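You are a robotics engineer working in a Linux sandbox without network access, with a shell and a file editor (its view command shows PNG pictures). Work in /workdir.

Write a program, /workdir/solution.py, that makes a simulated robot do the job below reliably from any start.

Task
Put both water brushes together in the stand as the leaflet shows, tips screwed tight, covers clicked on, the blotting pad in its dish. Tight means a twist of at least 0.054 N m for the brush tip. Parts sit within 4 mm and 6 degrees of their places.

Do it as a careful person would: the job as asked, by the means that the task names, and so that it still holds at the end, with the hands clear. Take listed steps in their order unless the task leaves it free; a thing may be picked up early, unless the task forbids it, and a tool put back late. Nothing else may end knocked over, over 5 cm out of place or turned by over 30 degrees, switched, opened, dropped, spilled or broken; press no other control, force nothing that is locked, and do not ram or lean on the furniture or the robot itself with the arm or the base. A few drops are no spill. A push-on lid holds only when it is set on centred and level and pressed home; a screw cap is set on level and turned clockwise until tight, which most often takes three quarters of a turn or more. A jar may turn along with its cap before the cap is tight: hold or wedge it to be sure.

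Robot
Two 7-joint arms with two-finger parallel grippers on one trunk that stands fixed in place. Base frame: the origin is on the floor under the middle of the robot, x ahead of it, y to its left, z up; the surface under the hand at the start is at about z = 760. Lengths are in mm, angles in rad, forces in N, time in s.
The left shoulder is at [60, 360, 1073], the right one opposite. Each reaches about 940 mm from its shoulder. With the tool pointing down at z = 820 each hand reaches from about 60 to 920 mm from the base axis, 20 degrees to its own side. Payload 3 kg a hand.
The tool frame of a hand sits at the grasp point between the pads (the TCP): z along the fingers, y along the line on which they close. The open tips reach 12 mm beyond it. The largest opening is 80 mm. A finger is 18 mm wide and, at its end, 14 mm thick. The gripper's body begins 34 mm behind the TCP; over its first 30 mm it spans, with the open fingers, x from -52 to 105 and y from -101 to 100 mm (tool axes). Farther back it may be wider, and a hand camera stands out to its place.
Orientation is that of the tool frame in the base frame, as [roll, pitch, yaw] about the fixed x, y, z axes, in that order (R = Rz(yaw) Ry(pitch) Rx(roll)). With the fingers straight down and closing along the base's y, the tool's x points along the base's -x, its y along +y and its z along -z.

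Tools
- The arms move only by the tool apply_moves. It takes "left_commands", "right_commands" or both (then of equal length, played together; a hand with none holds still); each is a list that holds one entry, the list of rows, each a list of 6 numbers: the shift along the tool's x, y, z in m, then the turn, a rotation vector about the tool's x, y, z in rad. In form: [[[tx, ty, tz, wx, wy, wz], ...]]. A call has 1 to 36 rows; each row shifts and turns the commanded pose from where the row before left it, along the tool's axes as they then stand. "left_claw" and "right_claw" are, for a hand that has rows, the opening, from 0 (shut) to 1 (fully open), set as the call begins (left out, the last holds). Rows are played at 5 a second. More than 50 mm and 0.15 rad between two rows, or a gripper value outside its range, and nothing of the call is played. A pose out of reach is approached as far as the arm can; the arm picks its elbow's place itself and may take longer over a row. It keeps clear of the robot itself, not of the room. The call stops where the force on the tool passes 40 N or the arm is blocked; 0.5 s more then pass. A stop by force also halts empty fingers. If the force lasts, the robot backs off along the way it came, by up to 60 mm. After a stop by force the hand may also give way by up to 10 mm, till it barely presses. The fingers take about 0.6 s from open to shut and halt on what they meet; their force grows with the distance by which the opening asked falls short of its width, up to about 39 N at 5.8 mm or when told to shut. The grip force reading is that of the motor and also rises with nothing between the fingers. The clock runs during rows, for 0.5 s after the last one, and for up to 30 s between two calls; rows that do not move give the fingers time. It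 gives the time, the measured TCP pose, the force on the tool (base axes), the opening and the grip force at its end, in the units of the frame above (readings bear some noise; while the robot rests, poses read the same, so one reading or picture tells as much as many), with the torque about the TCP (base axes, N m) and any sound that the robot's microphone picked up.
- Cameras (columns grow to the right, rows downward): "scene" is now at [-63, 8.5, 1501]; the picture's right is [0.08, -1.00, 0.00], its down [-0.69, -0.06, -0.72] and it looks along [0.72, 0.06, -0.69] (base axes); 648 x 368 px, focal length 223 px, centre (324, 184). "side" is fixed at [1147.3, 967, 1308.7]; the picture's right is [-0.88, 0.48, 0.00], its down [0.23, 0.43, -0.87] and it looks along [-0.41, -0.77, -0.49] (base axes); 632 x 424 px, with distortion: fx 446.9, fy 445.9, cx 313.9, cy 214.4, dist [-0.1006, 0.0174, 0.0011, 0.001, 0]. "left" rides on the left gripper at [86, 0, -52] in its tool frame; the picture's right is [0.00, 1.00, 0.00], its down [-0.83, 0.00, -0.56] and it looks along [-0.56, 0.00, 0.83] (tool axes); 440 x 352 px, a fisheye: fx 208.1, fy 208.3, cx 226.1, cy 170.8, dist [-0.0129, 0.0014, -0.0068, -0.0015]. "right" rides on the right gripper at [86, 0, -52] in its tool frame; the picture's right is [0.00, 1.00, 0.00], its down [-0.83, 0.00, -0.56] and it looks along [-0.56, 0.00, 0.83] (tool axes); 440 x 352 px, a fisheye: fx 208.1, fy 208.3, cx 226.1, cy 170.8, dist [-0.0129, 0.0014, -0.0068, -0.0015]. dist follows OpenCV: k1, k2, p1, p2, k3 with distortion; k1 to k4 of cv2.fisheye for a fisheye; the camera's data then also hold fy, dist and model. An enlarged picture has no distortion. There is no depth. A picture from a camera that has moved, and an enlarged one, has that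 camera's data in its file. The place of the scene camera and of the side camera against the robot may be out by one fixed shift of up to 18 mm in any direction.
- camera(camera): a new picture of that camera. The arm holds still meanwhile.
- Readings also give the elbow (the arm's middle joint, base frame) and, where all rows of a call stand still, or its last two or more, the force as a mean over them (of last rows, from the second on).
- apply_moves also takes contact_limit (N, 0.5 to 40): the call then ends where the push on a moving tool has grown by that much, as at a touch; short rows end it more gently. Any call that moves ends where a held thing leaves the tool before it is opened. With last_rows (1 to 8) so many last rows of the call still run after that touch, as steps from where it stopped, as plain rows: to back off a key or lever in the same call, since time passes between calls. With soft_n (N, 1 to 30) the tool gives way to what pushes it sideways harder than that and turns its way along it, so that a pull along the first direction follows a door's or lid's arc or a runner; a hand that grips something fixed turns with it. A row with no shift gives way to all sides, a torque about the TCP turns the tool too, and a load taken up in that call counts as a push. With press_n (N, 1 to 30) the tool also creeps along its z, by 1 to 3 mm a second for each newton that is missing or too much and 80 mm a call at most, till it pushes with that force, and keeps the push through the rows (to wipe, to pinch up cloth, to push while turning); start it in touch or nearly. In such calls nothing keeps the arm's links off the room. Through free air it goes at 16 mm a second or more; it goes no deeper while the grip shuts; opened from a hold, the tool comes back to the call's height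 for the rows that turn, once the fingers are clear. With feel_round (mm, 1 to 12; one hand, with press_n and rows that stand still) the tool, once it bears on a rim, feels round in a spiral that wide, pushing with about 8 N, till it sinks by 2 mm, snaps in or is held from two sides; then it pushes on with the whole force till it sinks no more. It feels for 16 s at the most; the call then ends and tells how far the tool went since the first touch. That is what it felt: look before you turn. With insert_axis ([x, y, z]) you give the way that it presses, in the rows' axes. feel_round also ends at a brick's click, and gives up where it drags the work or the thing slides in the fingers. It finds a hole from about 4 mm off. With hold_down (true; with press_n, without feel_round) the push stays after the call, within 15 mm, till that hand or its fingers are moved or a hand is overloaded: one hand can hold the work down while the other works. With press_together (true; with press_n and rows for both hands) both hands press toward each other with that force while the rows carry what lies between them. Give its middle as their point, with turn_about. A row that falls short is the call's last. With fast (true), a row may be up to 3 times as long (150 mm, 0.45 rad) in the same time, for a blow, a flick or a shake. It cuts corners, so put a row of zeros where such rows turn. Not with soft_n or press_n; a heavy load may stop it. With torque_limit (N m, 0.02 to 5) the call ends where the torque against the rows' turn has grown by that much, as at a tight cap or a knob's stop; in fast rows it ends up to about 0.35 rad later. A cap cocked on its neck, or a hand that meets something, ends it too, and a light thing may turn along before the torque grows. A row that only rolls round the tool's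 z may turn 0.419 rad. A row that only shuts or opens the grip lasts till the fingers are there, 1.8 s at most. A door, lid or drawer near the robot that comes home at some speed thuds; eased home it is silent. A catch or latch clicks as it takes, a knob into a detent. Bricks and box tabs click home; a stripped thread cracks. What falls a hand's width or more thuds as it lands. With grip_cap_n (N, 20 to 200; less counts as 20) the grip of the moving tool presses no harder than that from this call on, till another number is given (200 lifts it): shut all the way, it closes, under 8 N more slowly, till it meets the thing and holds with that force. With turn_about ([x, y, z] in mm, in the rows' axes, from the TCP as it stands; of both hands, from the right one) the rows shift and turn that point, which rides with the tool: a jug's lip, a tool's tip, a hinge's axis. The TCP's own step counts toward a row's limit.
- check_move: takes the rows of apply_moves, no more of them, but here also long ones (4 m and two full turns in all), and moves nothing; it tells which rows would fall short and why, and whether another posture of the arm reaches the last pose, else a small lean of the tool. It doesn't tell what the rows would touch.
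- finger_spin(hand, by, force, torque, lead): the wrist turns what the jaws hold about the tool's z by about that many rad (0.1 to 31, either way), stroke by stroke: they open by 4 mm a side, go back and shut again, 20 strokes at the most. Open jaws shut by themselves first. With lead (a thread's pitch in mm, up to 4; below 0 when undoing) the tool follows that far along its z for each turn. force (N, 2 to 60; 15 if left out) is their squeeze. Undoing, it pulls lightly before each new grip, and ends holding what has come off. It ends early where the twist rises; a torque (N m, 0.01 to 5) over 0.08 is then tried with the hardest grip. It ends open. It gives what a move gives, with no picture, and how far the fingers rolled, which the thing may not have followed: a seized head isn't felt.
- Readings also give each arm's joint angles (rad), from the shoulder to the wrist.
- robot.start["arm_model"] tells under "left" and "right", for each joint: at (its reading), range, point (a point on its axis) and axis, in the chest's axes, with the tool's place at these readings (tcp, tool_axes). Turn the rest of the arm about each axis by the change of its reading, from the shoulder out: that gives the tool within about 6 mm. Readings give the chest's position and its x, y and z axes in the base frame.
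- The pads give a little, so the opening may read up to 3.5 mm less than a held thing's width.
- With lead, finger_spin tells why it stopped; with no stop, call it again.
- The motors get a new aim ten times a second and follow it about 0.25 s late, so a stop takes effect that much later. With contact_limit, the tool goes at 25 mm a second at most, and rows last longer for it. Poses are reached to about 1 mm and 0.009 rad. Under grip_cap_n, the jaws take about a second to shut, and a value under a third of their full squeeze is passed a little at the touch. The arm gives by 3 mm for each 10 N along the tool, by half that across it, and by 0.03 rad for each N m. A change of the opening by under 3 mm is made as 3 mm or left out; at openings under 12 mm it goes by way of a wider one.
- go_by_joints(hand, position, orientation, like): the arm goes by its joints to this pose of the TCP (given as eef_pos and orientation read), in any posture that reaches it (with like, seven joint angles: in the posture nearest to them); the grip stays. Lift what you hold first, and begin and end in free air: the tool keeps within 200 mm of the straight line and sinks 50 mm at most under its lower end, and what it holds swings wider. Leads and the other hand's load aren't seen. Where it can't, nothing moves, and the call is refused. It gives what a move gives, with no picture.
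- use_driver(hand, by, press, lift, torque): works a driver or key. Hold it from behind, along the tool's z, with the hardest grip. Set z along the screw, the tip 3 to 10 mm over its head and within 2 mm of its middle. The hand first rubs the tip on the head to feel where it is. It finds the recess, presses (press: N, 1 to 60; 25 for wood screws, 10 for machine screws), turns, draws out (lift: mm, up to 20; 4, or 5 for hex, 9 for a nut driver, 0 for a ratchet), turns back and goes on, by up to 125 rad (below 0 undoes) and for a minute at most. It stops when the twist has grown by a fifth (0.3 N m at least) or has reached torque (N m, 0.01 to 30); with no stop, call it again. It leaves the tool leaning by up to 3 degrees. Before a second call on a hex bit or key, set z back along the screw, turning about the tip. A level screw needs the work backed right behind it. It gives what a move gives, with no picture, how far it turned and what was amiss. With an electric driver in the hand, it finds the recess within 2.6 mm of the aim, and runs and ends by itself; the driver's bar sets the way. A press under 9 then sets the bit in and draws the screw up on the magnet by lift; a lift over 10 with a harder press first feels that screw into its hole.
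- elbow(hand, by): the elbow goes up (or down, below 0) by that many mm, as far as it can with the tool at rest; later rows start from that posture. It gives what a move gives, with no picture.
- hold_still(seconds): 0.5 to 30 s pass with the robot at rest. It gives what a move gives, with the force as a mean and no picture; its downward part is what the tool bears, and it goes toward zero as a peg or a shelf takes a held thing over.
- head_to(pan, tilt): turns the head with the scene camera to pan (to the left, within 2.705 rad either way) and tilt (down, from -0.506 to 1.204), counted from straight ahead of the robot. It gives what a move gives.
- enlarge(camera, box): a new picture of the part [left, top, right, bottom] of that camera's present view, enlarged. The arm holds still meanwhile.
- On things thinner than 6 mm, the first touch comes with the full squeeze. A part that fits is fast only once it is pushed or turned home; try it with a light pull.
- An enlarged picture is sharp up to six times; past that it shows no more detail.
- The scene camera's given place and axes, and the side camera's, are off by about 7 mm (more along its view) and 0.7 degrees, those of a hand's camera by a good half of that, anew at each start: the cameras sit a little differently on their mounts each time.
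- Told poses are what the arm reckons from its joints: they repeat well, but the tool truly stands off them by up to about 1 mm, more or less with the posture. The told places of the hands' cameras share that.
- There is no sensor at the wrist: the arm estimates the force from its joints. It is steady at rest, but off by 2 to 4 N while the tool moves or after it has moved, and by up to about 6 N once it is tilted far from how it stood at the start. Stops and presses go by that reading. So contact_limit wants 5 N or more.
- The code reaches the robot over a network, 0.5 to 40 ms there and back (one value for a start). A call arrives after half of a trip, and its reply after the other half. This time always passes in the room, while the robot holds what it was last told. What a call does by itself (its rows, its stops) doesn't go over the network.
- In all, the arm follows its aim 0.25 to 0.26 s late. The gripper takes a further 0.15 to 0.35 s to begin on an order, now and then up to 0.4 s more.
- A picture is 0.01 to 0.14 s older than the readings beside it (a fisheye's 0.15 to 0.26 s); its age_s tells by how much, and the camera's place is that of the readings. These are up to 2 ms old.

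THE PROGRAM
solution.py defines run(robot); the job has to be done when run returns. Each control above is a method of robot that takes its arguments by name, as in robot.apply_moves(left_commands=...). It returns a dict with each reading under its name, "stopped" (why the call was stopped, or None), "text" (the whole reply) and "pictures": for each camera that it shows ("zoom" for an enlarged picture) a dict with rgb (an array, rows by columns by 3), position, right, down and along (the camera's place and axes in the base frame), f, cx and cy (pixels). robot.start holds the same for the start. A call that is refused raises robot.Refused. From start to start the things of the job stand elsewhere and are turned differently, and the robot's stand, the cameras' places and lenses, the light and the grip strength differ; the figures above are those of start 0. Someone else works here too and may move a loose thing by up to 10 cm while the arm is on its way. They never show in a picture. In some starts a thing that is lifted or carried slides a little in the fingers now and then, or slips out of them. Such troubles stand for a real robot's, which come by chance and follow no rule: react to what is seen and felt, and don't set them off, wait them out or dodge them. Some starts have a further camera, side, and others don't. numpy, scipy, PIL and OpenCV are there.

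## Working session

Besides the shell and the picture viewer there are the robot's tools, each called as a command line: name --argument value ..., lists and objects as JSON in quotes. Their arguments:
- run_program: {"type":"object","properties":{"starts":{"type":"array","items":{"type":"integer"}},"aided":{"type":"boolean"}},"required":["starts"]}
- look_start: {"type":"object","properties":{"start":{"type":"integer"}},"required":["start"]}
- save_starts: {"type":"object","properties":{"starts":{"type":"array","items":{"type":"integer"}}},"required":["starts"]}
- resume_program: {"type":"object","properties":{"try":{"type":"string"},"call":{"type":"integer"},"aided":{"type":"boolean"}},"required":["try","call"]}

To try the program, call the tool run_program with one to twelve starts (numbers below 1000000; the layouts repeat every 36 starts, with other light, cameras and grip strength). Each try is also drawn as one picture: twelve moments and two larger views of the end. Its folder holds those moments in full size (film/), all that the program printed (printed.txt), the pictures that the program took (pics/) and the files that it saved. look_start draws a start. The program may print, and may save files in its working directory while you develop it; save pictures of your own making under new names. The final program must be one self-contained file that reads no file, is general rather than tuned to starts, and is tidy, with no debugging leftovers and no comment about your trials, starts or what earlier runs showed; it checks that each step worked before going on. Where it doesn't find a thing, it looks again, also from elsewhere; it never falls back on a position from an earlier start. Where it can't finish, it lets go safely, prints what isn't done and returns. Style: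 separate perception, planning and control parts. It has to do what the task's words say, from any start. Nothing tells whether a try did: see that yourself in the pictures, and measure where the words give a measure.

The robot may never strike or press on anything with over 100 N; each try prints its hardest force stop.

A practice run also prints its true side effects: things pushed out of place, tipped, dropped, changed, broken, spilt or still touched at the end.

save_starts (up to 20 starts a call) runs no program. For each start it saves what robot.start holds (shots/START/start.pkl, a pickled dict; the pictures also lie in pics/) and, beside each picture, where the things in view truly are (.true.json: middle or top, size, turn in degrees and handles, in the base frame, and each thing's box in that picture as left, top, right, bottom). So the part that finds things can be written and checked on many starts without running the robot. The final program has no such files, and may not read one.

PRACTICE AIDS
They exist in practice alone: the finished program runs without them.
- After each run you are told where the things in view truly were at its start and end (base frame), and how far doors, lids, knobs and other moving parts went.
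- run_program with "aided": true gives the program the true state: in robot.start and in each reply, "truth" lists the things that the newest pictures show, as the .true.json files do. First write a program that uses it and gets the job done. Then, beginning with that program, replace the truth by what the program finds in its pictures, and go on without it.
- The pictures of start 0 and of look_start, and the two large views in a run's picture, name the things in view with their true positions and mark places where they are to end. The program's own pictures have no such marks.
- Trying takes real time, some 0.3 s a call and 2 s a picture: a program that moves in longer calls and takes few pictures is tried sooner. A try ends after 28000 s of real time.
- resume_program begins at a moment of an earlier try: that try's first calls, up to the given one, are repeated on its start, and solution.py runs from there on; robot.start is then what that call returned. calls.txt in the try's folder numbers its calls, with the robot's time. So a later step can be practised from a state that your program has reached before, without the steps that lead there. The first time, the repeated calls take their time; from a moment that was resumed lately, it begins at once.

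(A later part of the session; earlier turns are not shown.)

```bash
cd /workdir; cat > summ.py <<'E'
import json,glob,pickle,sys
for s in range(36):
    T={}
    for c in ['scene','side','left','right']:
        try: d=json.load(open(f'shots/{s}/pics/000_{c}.true.json'))
        except Exception: continue
        for t in d['things']:
            T[(t['name'],tuple(t.get('centre',[0])))]=t
    st=pickle.load(open(f'shots/{s}/start.pkl','rb'))
    print('==',s,list(st['pictures']),st['left_eef_pos'],st['right_eef_pos'],st['chest position'],st['head pan, tilt'])
    for k,t in sorted(T.items()):
        if k[0] in ('blotting pad','brush barrel','brush tip','brush cover','brush stand','project board','water brush leaflet'):
            print('  ',t['name'],t['centre'],t.get('size'),t.get('yaw'),t.get('tilt'),t.get('foot_top_z'))
    print('   others:',[k[0] for k in T if k[0] not in ('blotting pad','brush barrel','brush tip','brush cover','brush stand','project board','water brush leaflet')])
E
python3 summ.py | head -230
```

```text
== 0 ['scene', 'right', 'left', 'side'] [472.1, 244.3, 1083.0] [657.8, -154.6, 1023.6] [-0.1, 0.1, 1072.9] [0.086, 0.761]
   blotting pad [789.0, 183.0, 777.0] [40.0, 40.0, 22.0] 61.0 0 [766.0, 788.0]
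   brush barrel [740.0, -120.0, 780.0] [17.0, 13.0, 95.0] 0.0 90 [774.0, 787.0]
   brush barrel [740.0, 180.0, 780.0] [17.0, 13.0, 95.0] -180.0 90 [774.0, 787.0]
   brush cover [620.0, -64.0, 773.0] [15.0, 15.0, 48.0] 37.0 90 [764.0, 783.0]
   brush cover [746.0, 266.0, 770.0] [15.0, 15.0, 48.0] 135.0 99 [757.0, 784.0]
   brush stand [730.0, 27.0, 783.0] [163.0, 72.0, 34.0] -90.0 0 [766.0, 800.0]
   brush tip [646.0, -179.0, 771.0] [16.0, 16.0, 57.0] -100.0 103 [756.0, 787.0]
   brush tip [794.0, -154.0, 770.0] [16.0, 16.0, 57.0] 19.0 107 [754.0, 786.0]
   project board [700.0, 30.0, 770.0] [440.0, 180.0, 20.0] -90.0 0 [760.0, 780.0]
   water brush leaflet [668.0, 528.0, 893.0] [420.0, 193.0, 265.0] -89.0 0 [760.0, 1025.0]
   others: ['blank white card', 'sponge', 'water brush', 'terry cloth', 'ink mixing dish', 'brush head']
== 1 ['scene', 'right', 'left', 'side'] [631.1, 198.6, 1027.2] [535.8, -313.4, 1040.8] [0.2, 0.2, 1073.0] [0.075, 0.77]
   blotting pad [678.0, -117.0, 777.0] [40.0, 40.0, 22.0] 22.0 0 [766.0, 788.0]
   brush barrel [790.0, -170.0, 780.0] [17.0, 13.0, 95.0] 0.0 90 [774.0, 787.0]
   brush barrel [790.0, 129.0, 780.0] [17.0, 13.0, 95.0] 180.0 90 [774.0, 787.0]
   brush cover [705.0, 37.0, 773.0] [15.0, 15.0, 48.0] -67.0 90 [765.0, 782.0]
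   brush cover [857.0, 92.0, 768.0] [15.0, 15.0, 48.0] 23.0 90 [758.0, 778.0]
   brush stand [780.0, -24.0, 783.0] [163.0, 72.0, 34.0] -90.0 0 [766.0, 800.0]
   brush tip [649.0, 104.0, 768.0] [16.0, 16.0, 57.0] -116.0 89 [758.0, 779.0]
   brush tip [762.0, -169.0, 772.0] [16.0, 16.0, 57.0] 1.0 100 [757.0, 787.0]
   project board [750.0, -20.0, 770.0] [440.0, 180.0, 20.0] -90.0 0 [760.0, 780.0]
   water brush leaflet [752.0, 436.0, 893.0] [420.0, 193.0, 265.0] -88.0 0 [760.0, 1025.0]
   others: ['water brush', 'blue card', 'brush head', 'harbour brush pen']
== 2 ['scene', 'right', 'left', 'side'] [484.3, 22.6, 1116.9] [403.5, -354.5, 1067.4] [0.2, -0.1, 1073.0] [-0.105, 0.782]
   blotting pad [555.0, -237.0, 776.0] [40.0, 40.0, 22.0] 13.0 14 [760.0, 793.0]
   brush barrel [690.0, -220.0, 780.0] [17.0, 13.0, 95.0] 0.0 90 [774.0, 787.0]
   brush barrel [690.0, 80.0, 780.0] [17.0, 13.0, 95.0] -180.0 90 [774.0, 787.0]
   brush cover [656.0, -288.0, 773.0] [15.0, 15.0, 48.0] -53.0 89 [764.0, 783.0]
   brush cover [661.0, -214.0, 774.0] [15.0, 15.0, 48.0] 46.0 90 [764.0, 783.0]
   brush stand [680.0, -73.0, 783.0] [163.0, 72.0, 34.0] -90.0 0 [766.0, 800.0]
   brush tip [602.0, -108.0, 772.0] [16.0, 16.0, 57.0] 88.0 100 [757.0, 786.0]
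   brush tip [747.0, 67.0, 769.0] [16.0, 16.0, 57.0] -63.0 88 [759.0, 779.0]
   project board [650.0, -70.0, 770.0] [440.0, 180.0, 20.0] -90.0 0 [760.0, 780.0]
   others: []
== 3 ['scene', 'right', 'left', 'side'] [563.6, 283.3, 1085.4] [587.4, -158.0, 1034.6] [0.1, -0.0, 1073.2] [0.173, 0.744]
   blotting pad [703.0, 28.0, 777.0] [40.0, 40.0, 22.0] -96.0 0 [766.0, 788.0]
   brush barrel [790.0, -70.0, 780.0] [17.0, 13.0, 95.0] 0.0 90 [774.0, 787.0]
   brush barrel [790.0, 230.0, 780.0] [17.0, 13.0, 95.0] 180.0 90 [774.0, 787.0]
   brush cover [634.0, 216.0, 768.0] [15.0, 15.0, 48.0] -63.0 90 [757.0, 778.0]
   brush cover [697.0, 72.0, 773.0] [15.0, 15.0, 48.0] -51.0 90 [764.0, 783.0]
   brush stand [780.0, 77.0, 783.0] [163.0, 72.0, 34.0] -90.0 0 [766.0, 800.0]
   brush tip [675.0, 136.0, 772.0] [16.0, 16.0, 57.0] -156.0 100 [757.0, 787.0]
   brush tip [859.0, 107.0, 766.0] [16.0, 16.0, 57.0] -143.0 101 [750.0, 782.0]
   project board [750.0, 80.0, 770.0] [440.0, 180.0, 20.0] -90.0 0 [760.0, 780.0]
   water brush leaflet [733.0, 554.0, 893.0] [420.0, 193.0, 265.0] -91.0 0 [760.0, 1025.0]
   others: ['blank white card', 'sponge']
== 4 ['scene', 'right', 'left', 'side'] [561.4, 109.5, 1088.4] [520.1, -329.2, 1081.7] [0.0, -0.0, 1073.0] [-0.159, 0.822]
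   blotting pad [544.0, -156.0, 777.0] [40.0, 40.0, 22.0] -105.0 0 [766.0, 788.0]
   brush barrel [640.0, -270.0, 780.0] [17.0, 13.0, 95.0] 0.0 90 [774.0, 787.0]
   brush barrel [640.0, 30.0, 780.0] [17.0, 13.0, 95.0] 180.0 90 [774.0, 787.0]
   brush cover [568.0, -239.0, 774.0] [15.0, 15.0, 48.0] 50.0 90 [764.0, 784.0]
   brush cover [594.0, 32.0, 774.0] [15.0, 15.0, 48.0] 38.0 90 [764.0, 784.0]
   brush stand [630.0, -123.0, 783.0] [163.0, 72.0, 34.0] -90.0 0 [766.0, 800.0]
   brush tip [511.0, -18.0, 771.0] [16.0, 16.0, 57.0] -175.0 103 [757.0, 785.0]
   brush tip [592.0, 71.0, 772.0] [16.0, 16.0, 57.0] 68.0 101 [756.0, 788.0]
   project board [600.0, -120.0, 770.0] [440.0, 180.0, 20.0] -90.0 0 [760.0, 780.0]
   water brush leaflet [603.0, 377.0, 893.0] [420.0, 193.0, 265.0] -86.0 0 [760.0, 1025.0]
   others: ['blank white card', 'water brush', 'blue card', 'sponge', 'brush head', 'harbour brush pen']
== 5 ['scene', 'right', 'left', 'side'] [652.9, 104.7, 1063.0] [545.6, -372.8, 1073.3] [-0.2, 0.1, 1072.9] [-0.098, 0.716]
   blotting pad [668.0, -105.0, 777.0] [40.0, 40.0, 22.0] 174.0 0 [766.0, 788.0]
   brush barrel [790.0, -220.0, 780.0] [17.0, 13.0, 95.0] 0.0 90 [774.0, 787.0]
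   brush barrel [790.0, 80.0, 780.0] [17.0, 13.0, 95.0] 180.0 90 [774.0, 787.0]
   brush cover [729.0, -281.0, 773.0] [15.0, 15.0, 48.0] -19.0 90 [764.0, 783.0]
   brush cover [852.0, -58.0, 771.0] [15.0, 15.0, 48.0] -39.0 82 [759.0, 783.0]
   brush stand [780.0, -73.0, 783.0] [163.0, 72.0, 34.0] -90.0 0 [766.0, 800.0]
   brush tip [749.0, -180.0, 772.0] [16.0, 16.0, 57.0] 49.0 100 [758.0, 786.0]
   brush tip [755.0, 95.0, 772.0] [16.0, 16.0, 57.0] -14.0 100 [757.0, 786.0]
   project board [750.0, -70.0, 770.0] [440.0, 180.0, 20.0] -90.0 0 [760.0, 780.0]
   water brush leaflet [759.0, 414.0, 893.0] [420.0, 193.0, 265.0] -91.0 0 [760.0, 1025.0]
   others: ['pen cap', 'water brush', 'pen cap', 'pen cap', 'pen cap', 'brush head']
== 6 ['scene', 'right', 'left', 'side'] [388.7, 620.7, 1023.9] [525.1, -323.3, 1042.2] [-0.2, 0.0, 1073.1] [-0.093, 0.775]
   blotting pad [613.0, -56.0, 777.0] [40.0, 40.0, 22.0] -9.0 0 [766.0, 788.0]
   brush barrel [740.0, -169.0, 780.0] [17.0, 13.0, 95.0] 0.0 90 [774.0, 787.0]
   brush barrel [740.0, 130.0, 780.0] [17.0, 13.0, 95.0] 180.0 90 [774.0, 787.0]
   brush cover [667.0, -174.0, 773.0] [15.0, 15.0, 48.0] 86.0 90 [765.0, 782.0]
   brush cover [776.0, 126.0, 774.0] [15.0, 15.0, 48.0] -36.0 90 [764.0, 784.0]
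   brush tip [646.0, -215.0, 772.0] [16.0, 16.0, 57.0] -155.0 100 [756.0, 788.0]
   brush tip [667.0, 222.0, 766.0] [16.0, 16.0, 57.0] -157.0 101 [752.0, 779.0]
   project board [700.0, -20.0, 770.0] [440.0, 180.0, 20.0] -90.0 0 [760.0, 780.0]
   water brush leaflet [702.0, 489.0, 893.0] [420.0, 193.0, 265.0] -95.0 0 [760.0, 1025.0]
   others: ['sponge']
== 7 ['scene', 'right', 'left', 'side'] [631.5, 179.5, 1050.3] [452.6, -312.5, 1072.5] [-0.2, 0.0, 1073.0] [0.01, 0.756]
   blotting pad [598.0, -151.0, 775.0] [40.0, 40.0, 22.0] 154.0 10 [760.0, 791.0]
   brush barrel [740.0, -170.0, 780.0] [17.0, 13.0, 95.0] 0.0 90 [774.0, 787.0]
   brush barrel [740.0, 129.0, 780.0] [17.0, 13.0, 95.0] 180.0 90 [774.0, 787.0]
   brush cover [618.0, -91.0, 773.0] [15.0, 15.0, 48.0] 1.0 90 [764.0, 783.0]
   brush cover [619.0, 65.0, 773.0] [15.0, 15.0, 48.0] -63.0 90 [764.0, 783.0]
   brush stand [730.0, -24.0, 783.0] [163.0, 72.0, 34.0] -90.0 0 [766.0, 800.0]
   brush tip [596.0, 99.0, 766.0] [16.0, 16.0, 57.0] -154.0 100 [750.0, 781.0]
   brush tip [703.0, 208.0, 770.0] [16.0, 16.0, 57.0] 105.0 109 [752.0, 788.0]
   project board [700.0, -20.0, 770.0] [440.0, 180.0, 20.0] -90.0 0 [760.0, 780.0]
   water brush leaflet [670.0, 477.0, 893.0] [420.0, 193.0, 265.0] -91.0 0 [760.0, 1025.0]
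   others: ['water brush', 'brush head', 'blue card', 'harbour brush pen', 'melon brush pen', 'lagoon brush pen']
== 8 ['scene', 'right', 'left', 'side'] [471.9, 295.2, 1120.6] [528.9, -236.4, 1104.7] [-0.2, -0.2, 1072.9] [0.154, 0.831]
   blotting pad [505.0, 208.0, 776.0] [40.0, 40.0, 22.0] 17.0 14 [760.0, 793.0]
   brush barrel [640.0, -120.0, 780.0] [17.0, 13.0, 95.0] 0.0 90 [774.0, 787.0]
   brush barrel [640.0, 179.0, 780.0] [17.0, 13.0, 95.0] 180.0 90 [774.0, 787.0]
   brush cover [523.0, 101.0, 773.0] [15.0, 15.0, 48.0] -51.0 90 [764.0, 783.0]
   brush cover [551.0, -41.0, 773.0] [15.0, 15.0, 48.0] -53.0 90 [764.0, 783.0]
   brush stand [630.0, 26.0, 783.0] [163.0, 72.0, 34.0] -90.0 0 [766.0, 800.0]
   brush tip [595.0, 181.0, 772.0] [16.0, 16.0, 57.0] 92.0 100 [757.0, 786.0]
   brush tip [696.0, -153.0, 770.0] [16.0, 16.0, 57.0] -174.0 87 [760.0, 779.0]
   project board [600.0, 30.0, 770.0] [440.0, 180.0, 20.0] -90.0 0 [760.0, 780.0]
   water brush leaflet [575.0, 533.0, 893.0] [420.0, 193.0, 265.0] -91.0 0 [760.0, 1025.0]
   others: ['blank white card', 'sponge']
== 9 ['scene', 'right', 'left', 'side'] [620.1, 172.8, 1052.7] [523.7, -220.7, 1048.2] [0.1, 0.1, 1072.9] [0.047, 0.735]
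   blotting pad [653.0, 112.0, 776.0] [40.0, 40.0, 22.0] -63.0 12 [760.0, 792.0]
   brush barrel [790.0, -170.0, 780.0] [17.0, 13.0, 95.0] 0.0 90 [774.0, 787.0]
   brush barrel [790.0, 130.0, 780.0] [17.0, 13.0, 95.0] 180.0 90 [774.0, 787.0]
   brush cover [729.0, -228.0, 773.0] [15.0, 15.0, 48.0] -2.0 90 [764.0, 783.0]
   brush cover [737.0, 159.0, 773.0] [15.0, 15.0, 48.0] -73.0 90 [764.0, 783.0]
   brush stand [780.0, -23.0, 783.0] [163.0, 72.0, 34.0] -90.0 0 [766.0, 800.0]
   brush tip [718.0, -107.0, 772.0] [16.0, 16.0, 57.0] -44.0 100 [756.0, 788.0]
   brush tip [821.0, 113.0, 772.0] [16.0, 16.0, 57.0] -74.0 100 [757.0, 786.0]
   project board [750.0, -20.0, 770.0] [440.0, 180.0, 20.0] -90.0 0 [760.0, 780.0]
   water brush leaflet [730.0, 446.0, 893.0] [420.0, 193.0, 265.0] -95.0 0 [760.0, 1025.0]
   others: ['pen cap', 'water brush', 'pen cap', 'pen cap', 'pen cap', 'pen cap']
== 10 ['scene', 'right', 'left', 'side'] [562.8, 298.5, 1116.1] [557.4, -247.0, 1115.0] [0.1, 0.1, 1073.0] [0.091, 0.819]
   blotting pad [582.0, 191.0, 777.0] [40.0, 40.0, 22.0] 94.0 0 [766.0, 788.0]
   brush barrel [690.0, -170.0, 780.0] [17.0, 13.0, 95.0] 0.0 90 [774.0, 787.0]
   brush barrel [690.0, 129.0, 780.0] [17.0, 13.0, 95.0] 180.0 90 [774.0, 787.0]
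   brush cover [574.0, 69.0, 773.0] [15.0, 15.0, 48.0] 108.0 90 [764.0, 783.0]
   brush cover [645.0, 147.0, 773.0] [15.0, 15.0, 48.0] 22.0 90 [764.0, 783.0]
   brush stand [680.0, -24.0, 783.0] [163.0, 72.0, 34.0] -90.0 0 [766.0, 800.0]
   brush tip [530.0, -5.0, 766.0] [16.0, 16.0, 57.0] 45.0 101 [749.0, 782.0]
   brush tip [593.0, -178.0, 772.0] [16.0, 16.0, 57.0] 120.0 99 [758.0, 786.0]
   project board [650.0, -20.0, 770.0] [440.0, 180.0, 20.0] -90.0 0 [760.0, 780.0]
   water brush leaflet [643.0, 470.0, 893.0] [420.0, 193.0, 265.0] -85.0 0 [760.0, 1025.0]
   others: ['blank white card', 'blue card']
== 11 ['scene', 'right', 'left', 'side'] [628.6, 252.1, 1029.9] [592.3, -231.2, 1048.7] [-0.1, 0.1, 1073.0] [0.035, 0.744]
   blotting pad [640.0, 30.0, 777.0] [40.0, 40.0, 22.0] -90.0 0 [766.0, 788.0]
   brush barrel [740.0, -120.0, 780.0] [17.0, 13.0, 95.0] 0.0 90 [774.0, 787.0]
   brush barrel [740.0, 179.0, 780.0] [17.0, 13.0, 95.0] 180.0 90 [774.0, 787.0]
   brush cover [624.0, -15.0, 773.0] [15.0, 15.0, 48.0] 71.0 90 [764.0, 783.0]
   brush cover [624.0, 161.0, 773.0] [15.0, 15.0, 48.0] 55.0 90 [764.0, 783.0]
   brush stand [730.0, 26.0, 783.0] [163.0, 72.0, 34.0] -90.0 0 [766.0, 800.0]
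   brush tip [650.0, -54.0, 772.0] [16.0, 16.0, 57.0] -162.0 100 [757.0, 786.0]
   brush tip [656.0, -118.0, 772.0] [16.0, 16.0, 57.0] -43.0 100 [758.0, 786.0]
   project board [700.0, 30.0, 770.0] [440.0, 180.0, 20.0] -90.0 0 [760.0, 780.0]
   water brush leaflet [693.0, 519.0, 893.0] [420.0, 193.0, 265.0] -83.0 0 [760.0, 1025.0]
   others: ['water brush', 'blue card', 'blank white card', 'brush head', 'sponge', 'harbour brush pen']
== 12 ['scene', 'right', 'left', 'side'] [521.8, 183.2, 1113.0] [558.1, -342.8, 1064.3] [0.1, -0.0, 1073.1] [-0.117, 0.745]
   blotting pad [653.0, -65.0, 776.0] [40.0, 40.0, 22.0] -16.0 12 [760.0, 792.0]
   brush barrel [790.0, -170.0, 780.0] [17.0, 13.0, 95.0] 0.0 90 [774.0, 787.0]
   brush barrel [790.0, 130.0, 780.0] [17.0, 13.0, 95.0] 180.0 90 [774.0, 787.0]
   brush cover [707.0, 47.0, 773.0] [15.0, 15.0, 48.0] -106.0 90 [764.0, 783.0]
   brush cover [727.0, -288.0, 768.0] [15.0, 15.0, 48.0] -37.0 90 [758.0, 777.0]
   brush tip [658.0, 62.0, 771.0] [16.0, 16.0, 57.0] 113.0 84 [758.0, 783.0]
   brush tip [859.0, 232.0, 766.0] [16.0, 16.0, 57.0] 3.0 101 [750.0, 781.0]
   others: []
== 13 ['scene', 'right', 'left', 'side'] [489.1, 197.2, 1042.1] [550.4, -242.3, 1072.3] [0.1, -0.1, 1072.9] [0.051, 0.819]
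   blotting pad [552.0, 148.0, 775.0] [40.0, 40.0, 22.0] 106.0 12 [760.0, 791.0]
   brush barrel [690.0, -170.0, 780.0] [17.0, 13.0, 95.0] 0.0 90 [774.0, 787.0]
   brush barrel [690.0, 130.0, 780.0] [17.0, 13.0, 95.0] -180.0 90 [774.0, 787.0]
   brush cover [515.0, -20.0, 767.0] [15.0, 15.0, 48.0] 59.0 90 [757.0, 778.0]
   brush cover [632.0, -178.0, 773.0] [15.0, 15.0, 48.0] 87.0 90 [764.0, 783.0]
   brush stand [680.0, -23.0, 783.0] [163.0, 72.0, 34.0] -90.0 0 [766.0, 800.0]
   brush tip [748.0, 58.0, 768.0] [16.0, 16.0, 57.0] 39.0 89 [757.0, 780.0]
   brush tip [749.0, 28.0, 768.0] [16.0, 16.0, 57.0] 38.0 89 [757.0, 780.0]
   project board [650.0, -20.0, 770.0] [440.0, 180.0, 20.0] -90.0 0 [760.0, 780.0]
   water brush leaflet [655.0, 468.0, 893.0] [420.0, 193.0, 265.0] -88.0 0 [760.0, 1025.0]
   others: ['blank white card', 'sponge']
== 14 ['scene', 'right', 'left', 'side'] [562.3, 352.6, 1076.3] [622.7, -168.6, 1083.6] [-0.0, 0.2, 1072.9] [0.162, 0.81]
   blotting pad [514.0, 144.0, 777.0] [40.0, 40.0, 22.0] 0.0 0 [766.0, 788.0]
   brush barrel [640.0, -70.0, 780.0] [17.0, 13.0, 95.0] 0.0 90 [774.0, 787.0]
   brush barrel [640.0, 230.0, 780.0] [17.0, 13.0, 95.0] 180.0 90 [774.0, 787.0]
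   brush cover [526.0, 0.0, 773.0] [15.0, 15.0, 48.0] 3.0 90 [764.0, 783.0]
   brush cover [541.0, 48.0, 773.0] [15.0, 15.0, 48.0] -15.0 90 [764.0, 783.0]
   brush stand [630.0, 77.0, 783.0] [163.0, 72.0, 34.0] -90.0 0 [766.0, 800.0]
   brush tip [499.0, 265.0, 770.0] [16.0, 16.0, 57.0] -175.0 109 [752.0, 788.0]
   brush tip [596.0, 183.0, 772.0] [16.0, 16.0, 57.0] -1.0 100 [757.0, 786.0]
   project board [600.0, 80.0, 770.0] [440.0, 180.0, 20.0] -90.0 0 [760.0, 780.0]
   water brush leaflet [623.0, 593.0, 893.0] [420.0, 193.0, 265.0] -90.0 0 [760.0, 1025.0]
   others: ['blank white card', 'sponge', 'blue card', 'harbour brush pen', 'gift box lid', 'ink mixing dish']
== 15 ['scene', 'right', 'left', 'side'] [478.8, 78.0, 1034.8] [434.9, -297.9, 1033.8] [0.0, -0.0, 1073.0] [-0.168, 0.757]
   blotting pad [619.0, -113.0, 777.0] [40.0, 40.0, 22.0] 16.0 0 [766.0, 788.0]
   brush barrel [740.0, -220.0, 780.0] [17.0, 13.0, 95.0] 0.0 90 [774.0, 787.0]
   brush barrel [740.0, 79.0, 780.0] [17.0, 13.0, 95.0] 180.0 90 [774.0, 787.0]
   brush cover [675.0, -341.0, 768.0] [15.0, 15.0, 48.0] -113.0 90 [757.0, 778.0]
   brush cover [802.0, -96.0, 770.0] [15.0, 15.0, 48.0] 54.0 98 [759.0, 781.0]
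   brush stand [730.0, -74.0, 783.0] [163.0, 72.0, 34.0] -90.0 0 [766.0, 800.0]
   brush tip [669.0, -240.0, 772.0] [16.0, 16.0, 57.0] 153.0 100 [756.0, 788.0]
   brush tip [696.0, 138.0, 772.0] [16.0, 16.0, 57.0] 129.0 100 [757.0, 786.0]
   project board [700.0, -70.0, 770.0] [440.0, 180.0, 20.0] -90.0 0 [760.0, 780.0]
   water brush leaflet [662.0, 403.0, 893.0] [420.0, 193.0, 265.0] -90.0 0 [760.0, 1025.0]
   others: []
== 16 ['scene', 'right', 'left', 'side'] [408.5, 45.9, 1076.0] [392.3, -363.6, 1056.2] [-0.2, -0.1, 1073.2] [-0.208, 0.752]
   blotting pad [683.0, -280.0, 777.0] [40.0, 40.0, 22.0] -128.0 0 [766.0, 788.0]
   brush barrel [790.0, -270.0, 780.0] [17.0, 13.0, 95.0] 0.0 90 [774.0, 787.0]
   brush barrel [790.0, 30.0, 780.0] [17.0, 13.0, 95.0] -180.0 90 [774.0, 787.0]
   brush cover [688.0, -194.0, 774.0] [15.0, 15.0, 48.0] 21.0 90 [766.0, 781.0]
   brush cover [838.0, -257.0, 774.0] [15.0, 15.0, 48.0] -21.0 90 [766.0, 781.0]
   brush tip [635.0, -102.0, 766.0] [16.0, 16.0, 57.0] -44.0 101 [749.0, 782.0]
   brush tip [667.0, -37.0, 772.0] [16.0, 16.0, 57.0] 139.0 101 [758.0, 785.0]
   others: []
== 17 ['scene', 'right', 'left', 'side'] [572.1, 282.8, 1053.5] [623.2, -188.6, 1050.2] [0.0, 0.1, 1073.0] [0.162, 0.834]
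   blotting pad [539.0, 170.0, 777.0] [40.0, 40.0, 22.0] -98.0 0 [766.0, 788.0]
   brush barrel [640.0, -70.0, 780.0] [17.0, 13.0, 95.0] 0.0 90 [774.0, 787.0]
   brush barrel [640.0, 229.0, 780.0] [17.0, 13.0, 95.0] 180.0 90 [774.0, 787.0]
   brush cover [524.0, 283.0, 773.0] [15.0, 15.0, 48.0] 54.0 90 [764.0, 783.0]
   brush cover [568.0, -15.0, 773.0] [15.0, 15.0, 48.0] 96.0 90 [764.0, 783.0]
   brush stand [630.0, 76.0, 783.0] [163.0, 72.0, 34.0] -90.0 0 [766.0, 800.0]
   brush tip [525.0, 244.0, 772.0] [16.0, 16.0, 57.0] 79.0 101 [757.0, 786.0]
   brush tip [573.0, -123.0, 772.0] [16.0, 16.0, 57.0] -63.0 100 [756.0, 787.0]
   project board [600.0, 80.0, 770.0] [440.0, 180.0, 20.0] -90.0 0 [760.0, 780.0]
   water brush leaflet [596.0, 561.0, 893.0] [420.0, 193.0, 265.0] -88.0 0 [760.0, 1025.0]
   others: ['sponge', 'blank white card', 'water brush', 'brush head', 'blue card', 'harbour brush pen']
== 18 ['scene', 'right', 'left', 'side'] [534.2, 183.5, 1031.3] [563.4, -239.8, 1077.6] [-0.0, -0.0, 1072.9] [0.007, 0.813]
   blotting pad [593.0, 4.0, 777.0] [40.0, 40.0, 22.0] 53.0 0 [766.0, 788.0]
   brush barrel [690.0, -220.0, 780.0] [17.0, 13.0, 95.0] 0.0 90 [774.0, 787.0]
   brush barrel [690.0, 79.0, 780.0] [17.0, 13.0, 95.0] 180.0 90 [774.0, 787.0]
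   brush cover [573.0, -88.0, 774.0] [15.0, 15.0, 48.0] -30.0 90 [766.0, 781.0]
   brush cover [641.0, 90.0, 774.0] [15.0, 15.0, 48.0] -5.0 90 [766.0, 781.0]
   brush stand [680.0, -74.0, 783.0] [163.0, 72.0, 34.0] -90.0 0 [766.0, 800.0]
   brush tip [623.0, -83.0, 772.0] [16.0, 16.0, 57.0] -58.0 100 [759.0, 785.0]
   brush tip [628.0, -229.0, 772.0] [16.0, 16.0, 57.0] -140.0 101 [759.0, 785.0]
   project board [650.0, -70.0, 770.0] [440.0, 180.0, 20.0] -90.0 0 [760.0, 780.0]
   water brush leaflet [630.0, 435.0, 893.0] [420.0, 193.0, 265.0] -86.0 0 [760.0, 1025.0]
   others: ['blank white card', 'blue card', 'water brush', 'sponge']
== 19 ['scene', 'right', 'left', 'side'] [592.4, 151.1, 1048.1] [399.0, -329.0, 1064.0] [-0.1, 0.1, 1073.1] [-0.084, 0.764]
   blotting pad [602.0, -240.0, 775.0] [40.0, 40.0, 22.0] 166.0 12 [760.0, 791.0]
   brush barrel [740.0, -270.0, 780.0] [17.0, 13.0, 95.0] 0.0 90 [774.0, 787.0]
   brush barrel [740.0, 29.0, 780.0] [17.0, 13.0, 95.0] 180.0 90 [774.0, 787.0]
   brush cover [615.0, -290.0, 773.0] [15.0, 15.0, 48.0] 97.0 90 [764.0, 783.0]
   brush cover [799.0, 80.0, 773.0] [15.0, 15.0, 48.0] 9.0 88 [765.0, 782.0]
   brush stand [730.0, -124.0, 783.0] [163.0, 72.0, 34.0] -90.0 0 [766.0, 800.0]
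   brush tip [663.0, -96.0, 772.0] [16.0, 16.0, 57.0] -89.0 100 [756.0, 788.0]
   brush tip [699.0, 61.0, 772.0] [16.0, 16.0, 57.0] 112.0 100 [757.0, 786.0]
   project board [700.0, -120.0, 770.0] [440.0, 180.0, 20.0] -90.0 0 [760.0, 780.0]Traceback (most recent call last):
  File "/workdir/summ.py", line 13, in <module>
    print('  ',t['name'],t['centre'],t.get('size'),t.get('yaw'),t.get('tilt'),t.get('foot_top_z'))
    ~~~~~^^^^^^^^^^^^^^^^^^^^^^^^^^^^^^^^^^^^^^^^^^^^^^^^^^^^^^^^^^^^^^^^^^^^^^^^^^^^^^^^^^^^^^^^^
BrokenPipeError: [Errno 32] Broken pipe
```

```bash
mkdir -p /workdir/dev; cd /workdir; cat > dev/base.py <<'E'
import numpy as np, cv2, math
from scipy.spatial.transform import Rotation as Rot

def rpy2R(o): return Rot.from_euler('xyz', o).as_matrix()
def R2rpy(R): return Rot.from_matrix(R).as_euler('xyz')
def down(yaw):
    """fingers down; tool x along the horizontal direction yaw"""
    x=np.array([math.cos(yaw),math.sin(yaw),0]); z=np.array([0,0,-1.]); return np.c_[x,np.cross(z,x),z]

class Bot:
    def __init__(s, robot):
        s.r=robot; s.last=robot.start
        s.cmd={}
        for h in ('left','right'): s.sync(h)
    def pose(s,h): return np.array(s.last[h+'_eef_pos'],float), rpy2R(s.last[h+'_orientation'])
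    def sync(s,h): s.cmd[h]=s.pose(h)
    def rows(s,h,p,R,step=40,ang=0.13,n=None):
        p0,R0=s.pose(h)
        rv=Rot.from_matrix(R0.T@R).as_rotvec()
        n=n or max(1,int(math.ceil(max(np.linalg.norm(p-p0)/step,np.linalg.norm(rv)/ang))))
        out=[];Rc=R0
        for i in range(n):
            out.append(list(Rc.T@(p-p0)/n/1000)+list(rv/n)); Rc=Rc@Rot.from_rotvec(rv/n).as_matrix()
        return out
    def play(s,h,rows,claw=None,**kw):
        for i in range(0,len(rows),36):
            a={h+'_commands':[[[float(v) for v in r] for r in rows[i:i+36]]]}
            if claw is not None: a[h+'_claw']=float(claw)
            s.last=s.r.apply_moves(**a,**kw)
            if s.last['stopped']: print('STOP',s.last['stopped']); break
        return s.last
    def go(s,h,p,R=None,claw=None,step=40,ang=0.13,**kw):
        if R is None: R=s.pose(h)[1]
        return s.play(h,s.rows(h,np.array(p,float),R,step,ang),claw,**kw)
E
cat dev/base.py > solution.py; cat >> solution.py <<'E'
def run(robot):
    b=Bot(robot)
    print([x for x in dir(robot) if not x.startswith('_')])
    r=b.go('left',[350,560,1150],down(math.pi))
    print(r['text']); print(r.keys(), r['pictures'].keys())
    r=b.go('right',[400,-450,1150],down(math.pi))
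    r=robot.head_to(pan=0.6,tilt=0.6); print(r['text'])
    r=robot.camera(camera='scene'); print(r['text'])
    r=b.go('left',[500,100,1150],down(math.pi))
    r=robot.camera(camera='scene')
    r=robot.enlarge(camera='scene',box=[260,130,400,230]); print(r['text']); print({k:v for k,v in r['pictures']['zoom'].items() if k!='rgb'})
E
```

```text
(no output)
```

run_program --starts '[0]' --aided true

```text
start 0: the program ran to its end; ended at 10 s after 7 calls; force stops 0; side effects: none; picture: runs/003_start0/film.png
truly, at the start (base frame, mm): blotting pad middle [789.0, 183.0, 777.0], turned 61.0 degrees; brush barrel middle [740.0, 180.0, 780.0], turned -180.0 degrees; brush barrel middle [740.0, -120.0, 780.0], turned 0.0 degrees; brush tip middle [646.0, -179.0, 771.0], turned -100.0 degrees; brush cover middle [746.0, 266.0, 770.0], turned 135.0 degrees; brush tip middle [794.0, -154.0, 770.0], turned 19.0 degrees; brush cover middle [620.0, -64.0, 773.0], turned 37.0 degrees; brush stand middle [730.0, 27.0, 783.0], turned -90.0 degrees; project board middle [700.0, 30.0, 770.0], turned -90.0 degrees; blank white card middle [867.0, -166.0, 765.0], its own corners [[825.0, -222.0, 765.0], [907.0, -223.0, 765.0], [909.0, -110.0, 765.0], [827.0, -109.0, 765.0]], 100% lying open; sponge middle [880.0, -325.0, 776.0]; water brush middle [864.0, 81.0, 772.0], turned 146.0 degrees; water brush leaflet middle [668.0, 528.0, 893.0], turned -89.0 degrees; terry cloth middle [994.0, -68.0, 772.0], its own corners [[1006.0, 27.0, 768.0], [979.0, -119.0, 768.0], [981.0, -202.0, 772.0], [955.0, 9.0, 781.0]], 52% lying open; ink mixing dish middle [1005.0, -285.0, 773.0], turned -90.0 degrees; brush head middle [920.0, 122.0, 772.0], turned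 150.0 degrees
truly, at the end (base frame, mm): blotting pad middle [789.0, 183.0, 777.0], turned 61.0 degrees; brush barrel middle [740.0, 180.0, 780.0], turned -180.0 degrees; brush barrel middle [740.0, -120.0, 780.0], turned 0.0 degrees; brush tip middle [646.0, -179.0, 771.0], turned -100.0 degrees; brush cover middle [746.0, 266.0, 770.0], turned 135.0 degrees; brush tip middle [794.0, -154.0, 770.0], turned 19.0 degrees; brush cover middle [620.0, -64.0, 773.0], turned 37.0 degrees; brush stand middle [730.0, 27.0, 783.0], turned -90.0 degrees; project board middle [700.0, 30.0, 770.0], turned -90.0 degrees
['Refused', 'start']
time: 2.4
left_eef_pos: [350.0, 560.5, 1150.6]
left_orientation: [-3.138, 0.002, -3.142]
left_wrist_force: [0.5, -0.2, 0.7]
left_torque: [0.15, 0.04, 0.17]
left_gripper_width: 80.1
left_gripper_force: 0.0
left_joint angles: [-0.175, -0.703, -0.342, 2.475, -0.22, 1.347, -0.389]
left_elbow: [-88.0, 362.0, 1363.9]
right_eef_pos: [657.9, -154.7, 1023.5]
right_orientation: [3.141, 0.0, 3.141]
right_wrist_force: [-0.2, -1.0, -0.5]
right_torque: [-0.1, -0.11, 0.07]
right_gripper_width: 80.1
right_gripper_force: 0.0
right_joint angles: [0.248, 0.295, 0.093, 1.803, -0.031, 1.045, 0.351]
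right_elbow: [223.0, -311.0, 1351.9]
left joints allow a turn about the tool's z of: [4.014, -3.665]
chest position: [0.0, 0.0, 1072.9]
chest axes: [[1.0, 0.0001, -0.0001], [-0.0001, 1.0, 0.0001], [0.0001, -0.0001, 1.0]]
head pan, tilt: [0.086, 0.761]
dict_keys(['stopped', 'text', 'time', 'left_eef_pos', 'left_orientation', 'left_wrist_force', 'left_torque', 'left_gripper_width', 'left_gripper_force', 'left_joint angles', 'left_elbow', 'right_eef_pos', 'right_orientation', 'right_wrist_force', 'right_torque', 'right_gripper_width', 'right_gripper_force', 'right_joint angles', 'right_elbow', "left joints allow a turn about the tool's z of", 'chest position', 'chest axes', 'head pan, tilt', 'truth', 'pictures']) dict_keys([])
time: 6.5
left_eef_pos: [350.0, 560.3, 1150.4]
left_orientation: [-3.142, 0.0, -3.14]
left_wrist_force: [0.9, -1.2, -0.5]
left_torque: [0.3, 0.14, 0.23]
left_gripper_width: 80.1
left_gripper_force: 0.1
left_joint angles: [-0.175, -0.703, -0.34, 2.475, -0.223, 1.346, -0.386]
left_elbow: [-88.1, 362.1, 1363.8]
right_eef_pos: [400.0, -449.7, 1149.8]
right_orientation: [-3.141, 0.0, 3.141]
right_wrist_force: [-1.0, 0.5, 0.5]
right_torque: [0.06, 0.06, -0.11]
right_gripper_width: 80.1
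right_gripper_force: 0.1
right_joint angles: [-0.023, -0.674, -0.188, 2.482, -0.12, 1.325, -0.141]
right_elbow: [-74.0, -372.9, 1371.1]
chest position: [-0.1, 0.1, 1072.9]
chest axes: [[1.0, 0.0, 0.0], [0.0, 1.0, 0.0], [0.0, 0.0, 1.0]]
head pan, tilt: [0.602, 0.602]
taken
3.68 times; it has an f, cx and cy of its own
{'position': array([ -73.3,   62.1, 1517.9]), 'right': array([ 5.660e-01, -8.244e-01, -1.000e-04]), 'down': array([-0.4668, -0.3204, -0.8243]), 'along': array([ 0.6795,  0.4666, -0.5662]), 'f': 819.7, 'cx': 301.9, 'cy': 198.7, 'age_s': 0.05}
```

```bash
cd /workdir; ls -R runs/003_start0; cat runs/003_start0/calls.txt; cat runs/003_start0/pics/*zoom*.json
```

```text
runs/003_start0:
calls.txt
film
film.png
pics
printed.txt
solution.py

runs/003_start0/film:
00_0s.png
01_0s.png
02_5s.png
03_5s.png
04_5s.png
05_6s.png
06_6s.png
07_10s.png
08_10s.png
09_10s.png
10_10s.png
11_10s.png

runs/003_start0/pics:
000_left.json
000_left.png
000_right.json
000_right.png
000_scene.json
000_scene.png
000_side.json
000_side.png
005_scene.json
005_scene.png
007_scene.json
007_scene.png
008_zoom.json
008_zoom.png
1 2.4 s apply_moves
2 5.1 s apply_moves
3 6.5 s head_to
4 6.5 s camera
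5 9.6 s apply_moves
6 9.7 s camera
7 9.7 s enlarge
{"position": [-73.3, 62.1, 1517.9], "right": [0.566, -0.8244, -0.0001], "down": [-0.4668, -0.3204, -0.8243], "along": [0.6795, 0.4666, -0.5662], "f": 819.7, "cx": 301.9, "cy": 198.7, "age_s": 0.05}
```

View /workdir/runs/003_start0/film.png

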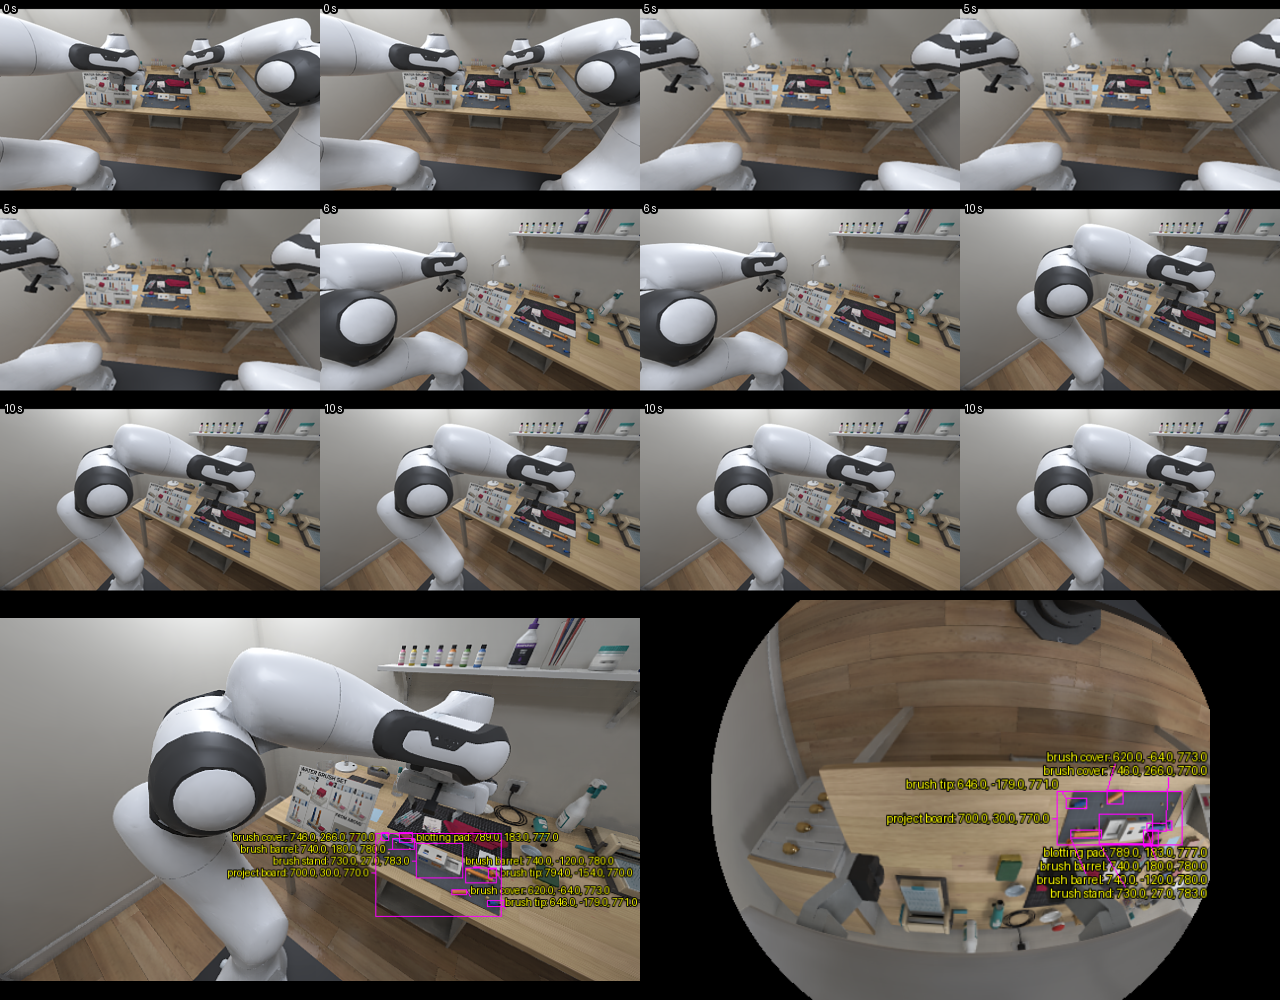

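```bash
cd /workdir; cat dev/base.py > solution.py; cat >> solution.py <<'E'
def run(robot):
    b=Bot(robot)
    r=b.go('left',[350,560,1150],down(math.pi))
    r=b.go('right',[400,-450,1150],down(math.pi))
    r=robot.head_to(pan=0.6,tilt=0.6)
    r=robot.enlarge(camera='scene',box=[285,140,385,235])
    r=robot.head_to(pan=0.0,tilt=0.76)
    r=robot.enlarge(camera='scene',box=[260,140,380,215])
    # leaflet by left camera
    def look(h,cam,target):
        al=np.array(target,float)-cam; al/=np.linalg.norm(al)
        right=np.cross([0,0,1.],al); right/=np.linalg.norm(right)
        dn=np.cross(al,right)
        C=np.c_[right,dn,al]
        Ct=np.c_[[0,1,0],[-0.826,0,-0.5637],[-0.5637,0,0.826]]
        R=C@Ct.T
        R=Rot.from_matrix(R).as_matrix()
        p=np.array(cam)-R@np.array([86,0,-52])
        return b.go(h,p,R)
    r=look('left',np.array([400,528,1080.]),[600,528,900]); print(r['text'])
    robot.camera(camera='left')
    for box in ([110,90,330,270],[110,90,220,180],[220,90,330,180],[110,180,220,270],[220,180,330,270]):
        r=robot.enlarge(camera='left',box=box); print(r['text'])
    b.go('left',[350,560,1150],down(math.pi))
    for p in ([730,0,900],[740,-120,880],[646,-179,860],[620,-64,860]):
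        b.go('right',p,down(math.pi))
        robot.camera(camera='right')
        r=robot.enlarge(camera='right',box=[140,90,310,230]); print(r['text'])
E
```

```text
(no output)
```

run_program --starts '[0]' --aided true

```text
start 0: the program ran to its end; ended at 20 s after 26 calls; force stops 0; side effects: none; picture: runs/004_start0/film.png
truly, at the start (base frame, mm): blotting pad middle [789.0, 183.0, 777.0], turned 61.0 degrees; brush barrel middle [740.0, 180.0, 780.0], turned -180.0 degrees; brush barrel middle [740.0, -120.0, 780.0], turned 0.0 degrees; brush tip middle [646.0, -179.0, 771.0], turned -100.0 degrees; brush cover middle [746.0, 266.0, 770.0], turned 135.0 degrees; brush tip middle [794.0, -154.0, 770.0], turned 19.0 degrees; brush cover middle [620.0, -64.0, 773.0], turned 37.0 degrees; brush stand middle [730.0, 27.0, 783.0], turned -90.0 degrees; project board middle [700.0, 30.0, 770.0], turned -90.0 degrees; blank white card middle [867.0, -166.0, 765.0], its own corners [[825.0, -222.0, 765.0], [907.0, -223.0, 765.0], [909.0, -110.0, 765.0], [827.0, -109.0, 765.0]], 100% lying open; sponge middle [880.0, -325.0, 776.0]; water brush middle [864.0, 81.0, 772.0], turned 146.0 degrees; water brush leaflet middle [668.0, 528.0, 893.0], turned -89.0 degrees; terry cloth middle [994.0, -68.0, 772.0], its own corners [[1006.0, 27.0, 768.0], [979.0, -119.0, 768.0], [981.0, -202.0, 772.0], [955.0, 9.0, 781.0]], 52% lying open; ink mixing dish middle [1005.0, -285.0, 773.0], turned -90.0 degrees; brush head middle [920.0, 122.0, 772.0], turned 150.0 degrees
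truly, at the end (base frame, mm): blotting pad middle [789.0, 183.0, 777.0], turned 61.0 degrees; brush barrel middle [740.0, 180.0, 780.0], turned -180.0 degrees; brush barrel middle [740.0, -120.0, 780.0], turned 0.0 degrees; brush tip middle [646.0, -179.0, 771.0], turned -100.0 degrees; brush cover middle [746.0, 266.0, 770.0], turned 135.0 degrees; brush tip middle [794.0, -154.0, 770.0], turned 19.0 degrees; brush cover middle [620.0, -64.0, 773.0], turned 37.0 degrees; project board middle [700.0, 30.0, 770.0], turned -90.0 degrees; brush stand middle [730.0, 27.0, 783.0], turned -90.0 degrees; blank white card middle [867.0, -166.0, 765.0], its own corners [[825.0, -222.0, 765.0], [907.0, -223.0, 765.0], [909.0, -110.0, 765.0], [827.0, -109.0, 765.0]], 100% lying open; water brush middle [864.0, 81.0, 772.0], turned 146.0 degrees; brush head middle [920.0, 122.0, 772.0], turned 150.0 degrees; sponge middle [880.0, -325.0, 776.0]; terry cloth middle [994.0, -68.0, 772.0], its own corners [[1006.0, 27.0, 768.0], [979.0, -119.0, 768.0], [981.0, -202.0, 772.0], [955.0, 9.0, 781.0]], 52% lying open; pen cap middle [896.0, 200.0, 771.0], turned -103.0 degrees; flamingo card middle [969.0, 102.0, 765.0], its own corners [[907.0, 135.0, 765.0], [918.0, 54.0, 765.0], [1030.0, 69.0, 765.0], [1019.0, 150.0, 765.0]], 100% lying open
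time: 10.3
left_eef_pos: [495.2, 527.4, 1050.8]
left_orientation: [-3.136, 0.237, 3.138]
left_wrist_force: [-1.2, -1.2, -2.1]
left_torque: [0.39, -0.14, 0.14]
left_gripper_width: 80.1
left_gripper_force: 0.1
left_joint angles: [-0.012, -0.342, -0.374, 2.536, -0.047, 0.705, -0.353]
left_elbow: [26.0, 390.0, 1396.1]
right_eef_pos: [400.0, -449.7, 1149.7]
right_orientation: [-3.141, 0.0, 3.141]
right_wrist_force: [1.6, 0.6, 1.5]
right_torque: [-0.1, 0.04, -0.02]
right_gripper_width: 80.1
right_gripper_force: 0.0
right_joint angles: [-0.023, -0.674, -0.188, 2.482, -0.12, 1.325, -0.141]
right_elbow: [-74.0, -372.9, 1371.1]
left joints allow a turn about the tool's z of: [4.014, -2.618]
chest position: [-0.1, 0.1, 1072.9]
chest axes: [[1.0, 0.0, 0.0], [0.0, 1.0, 0.0], [0.0, 0.0, 1.0]]
head pan, tilt: [0.0, 0.757]
1.63 times; it has an f, cx and cy of its own
3.30 times; it has an f, cx and cy of its own
3.45 times; it has an f, cx and cy of its own
3.18 times; it has an f, cx and cy of its own
3.33 times; it has an f, cx and cy of its own
2.30 times; it has an f, cx and cy of its own
2.30 times; it has an f, cx and cy of its own
2.30 times; it has an f, cx and cy of its own
2.30 times; it has an f, cx and cy of its own
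```

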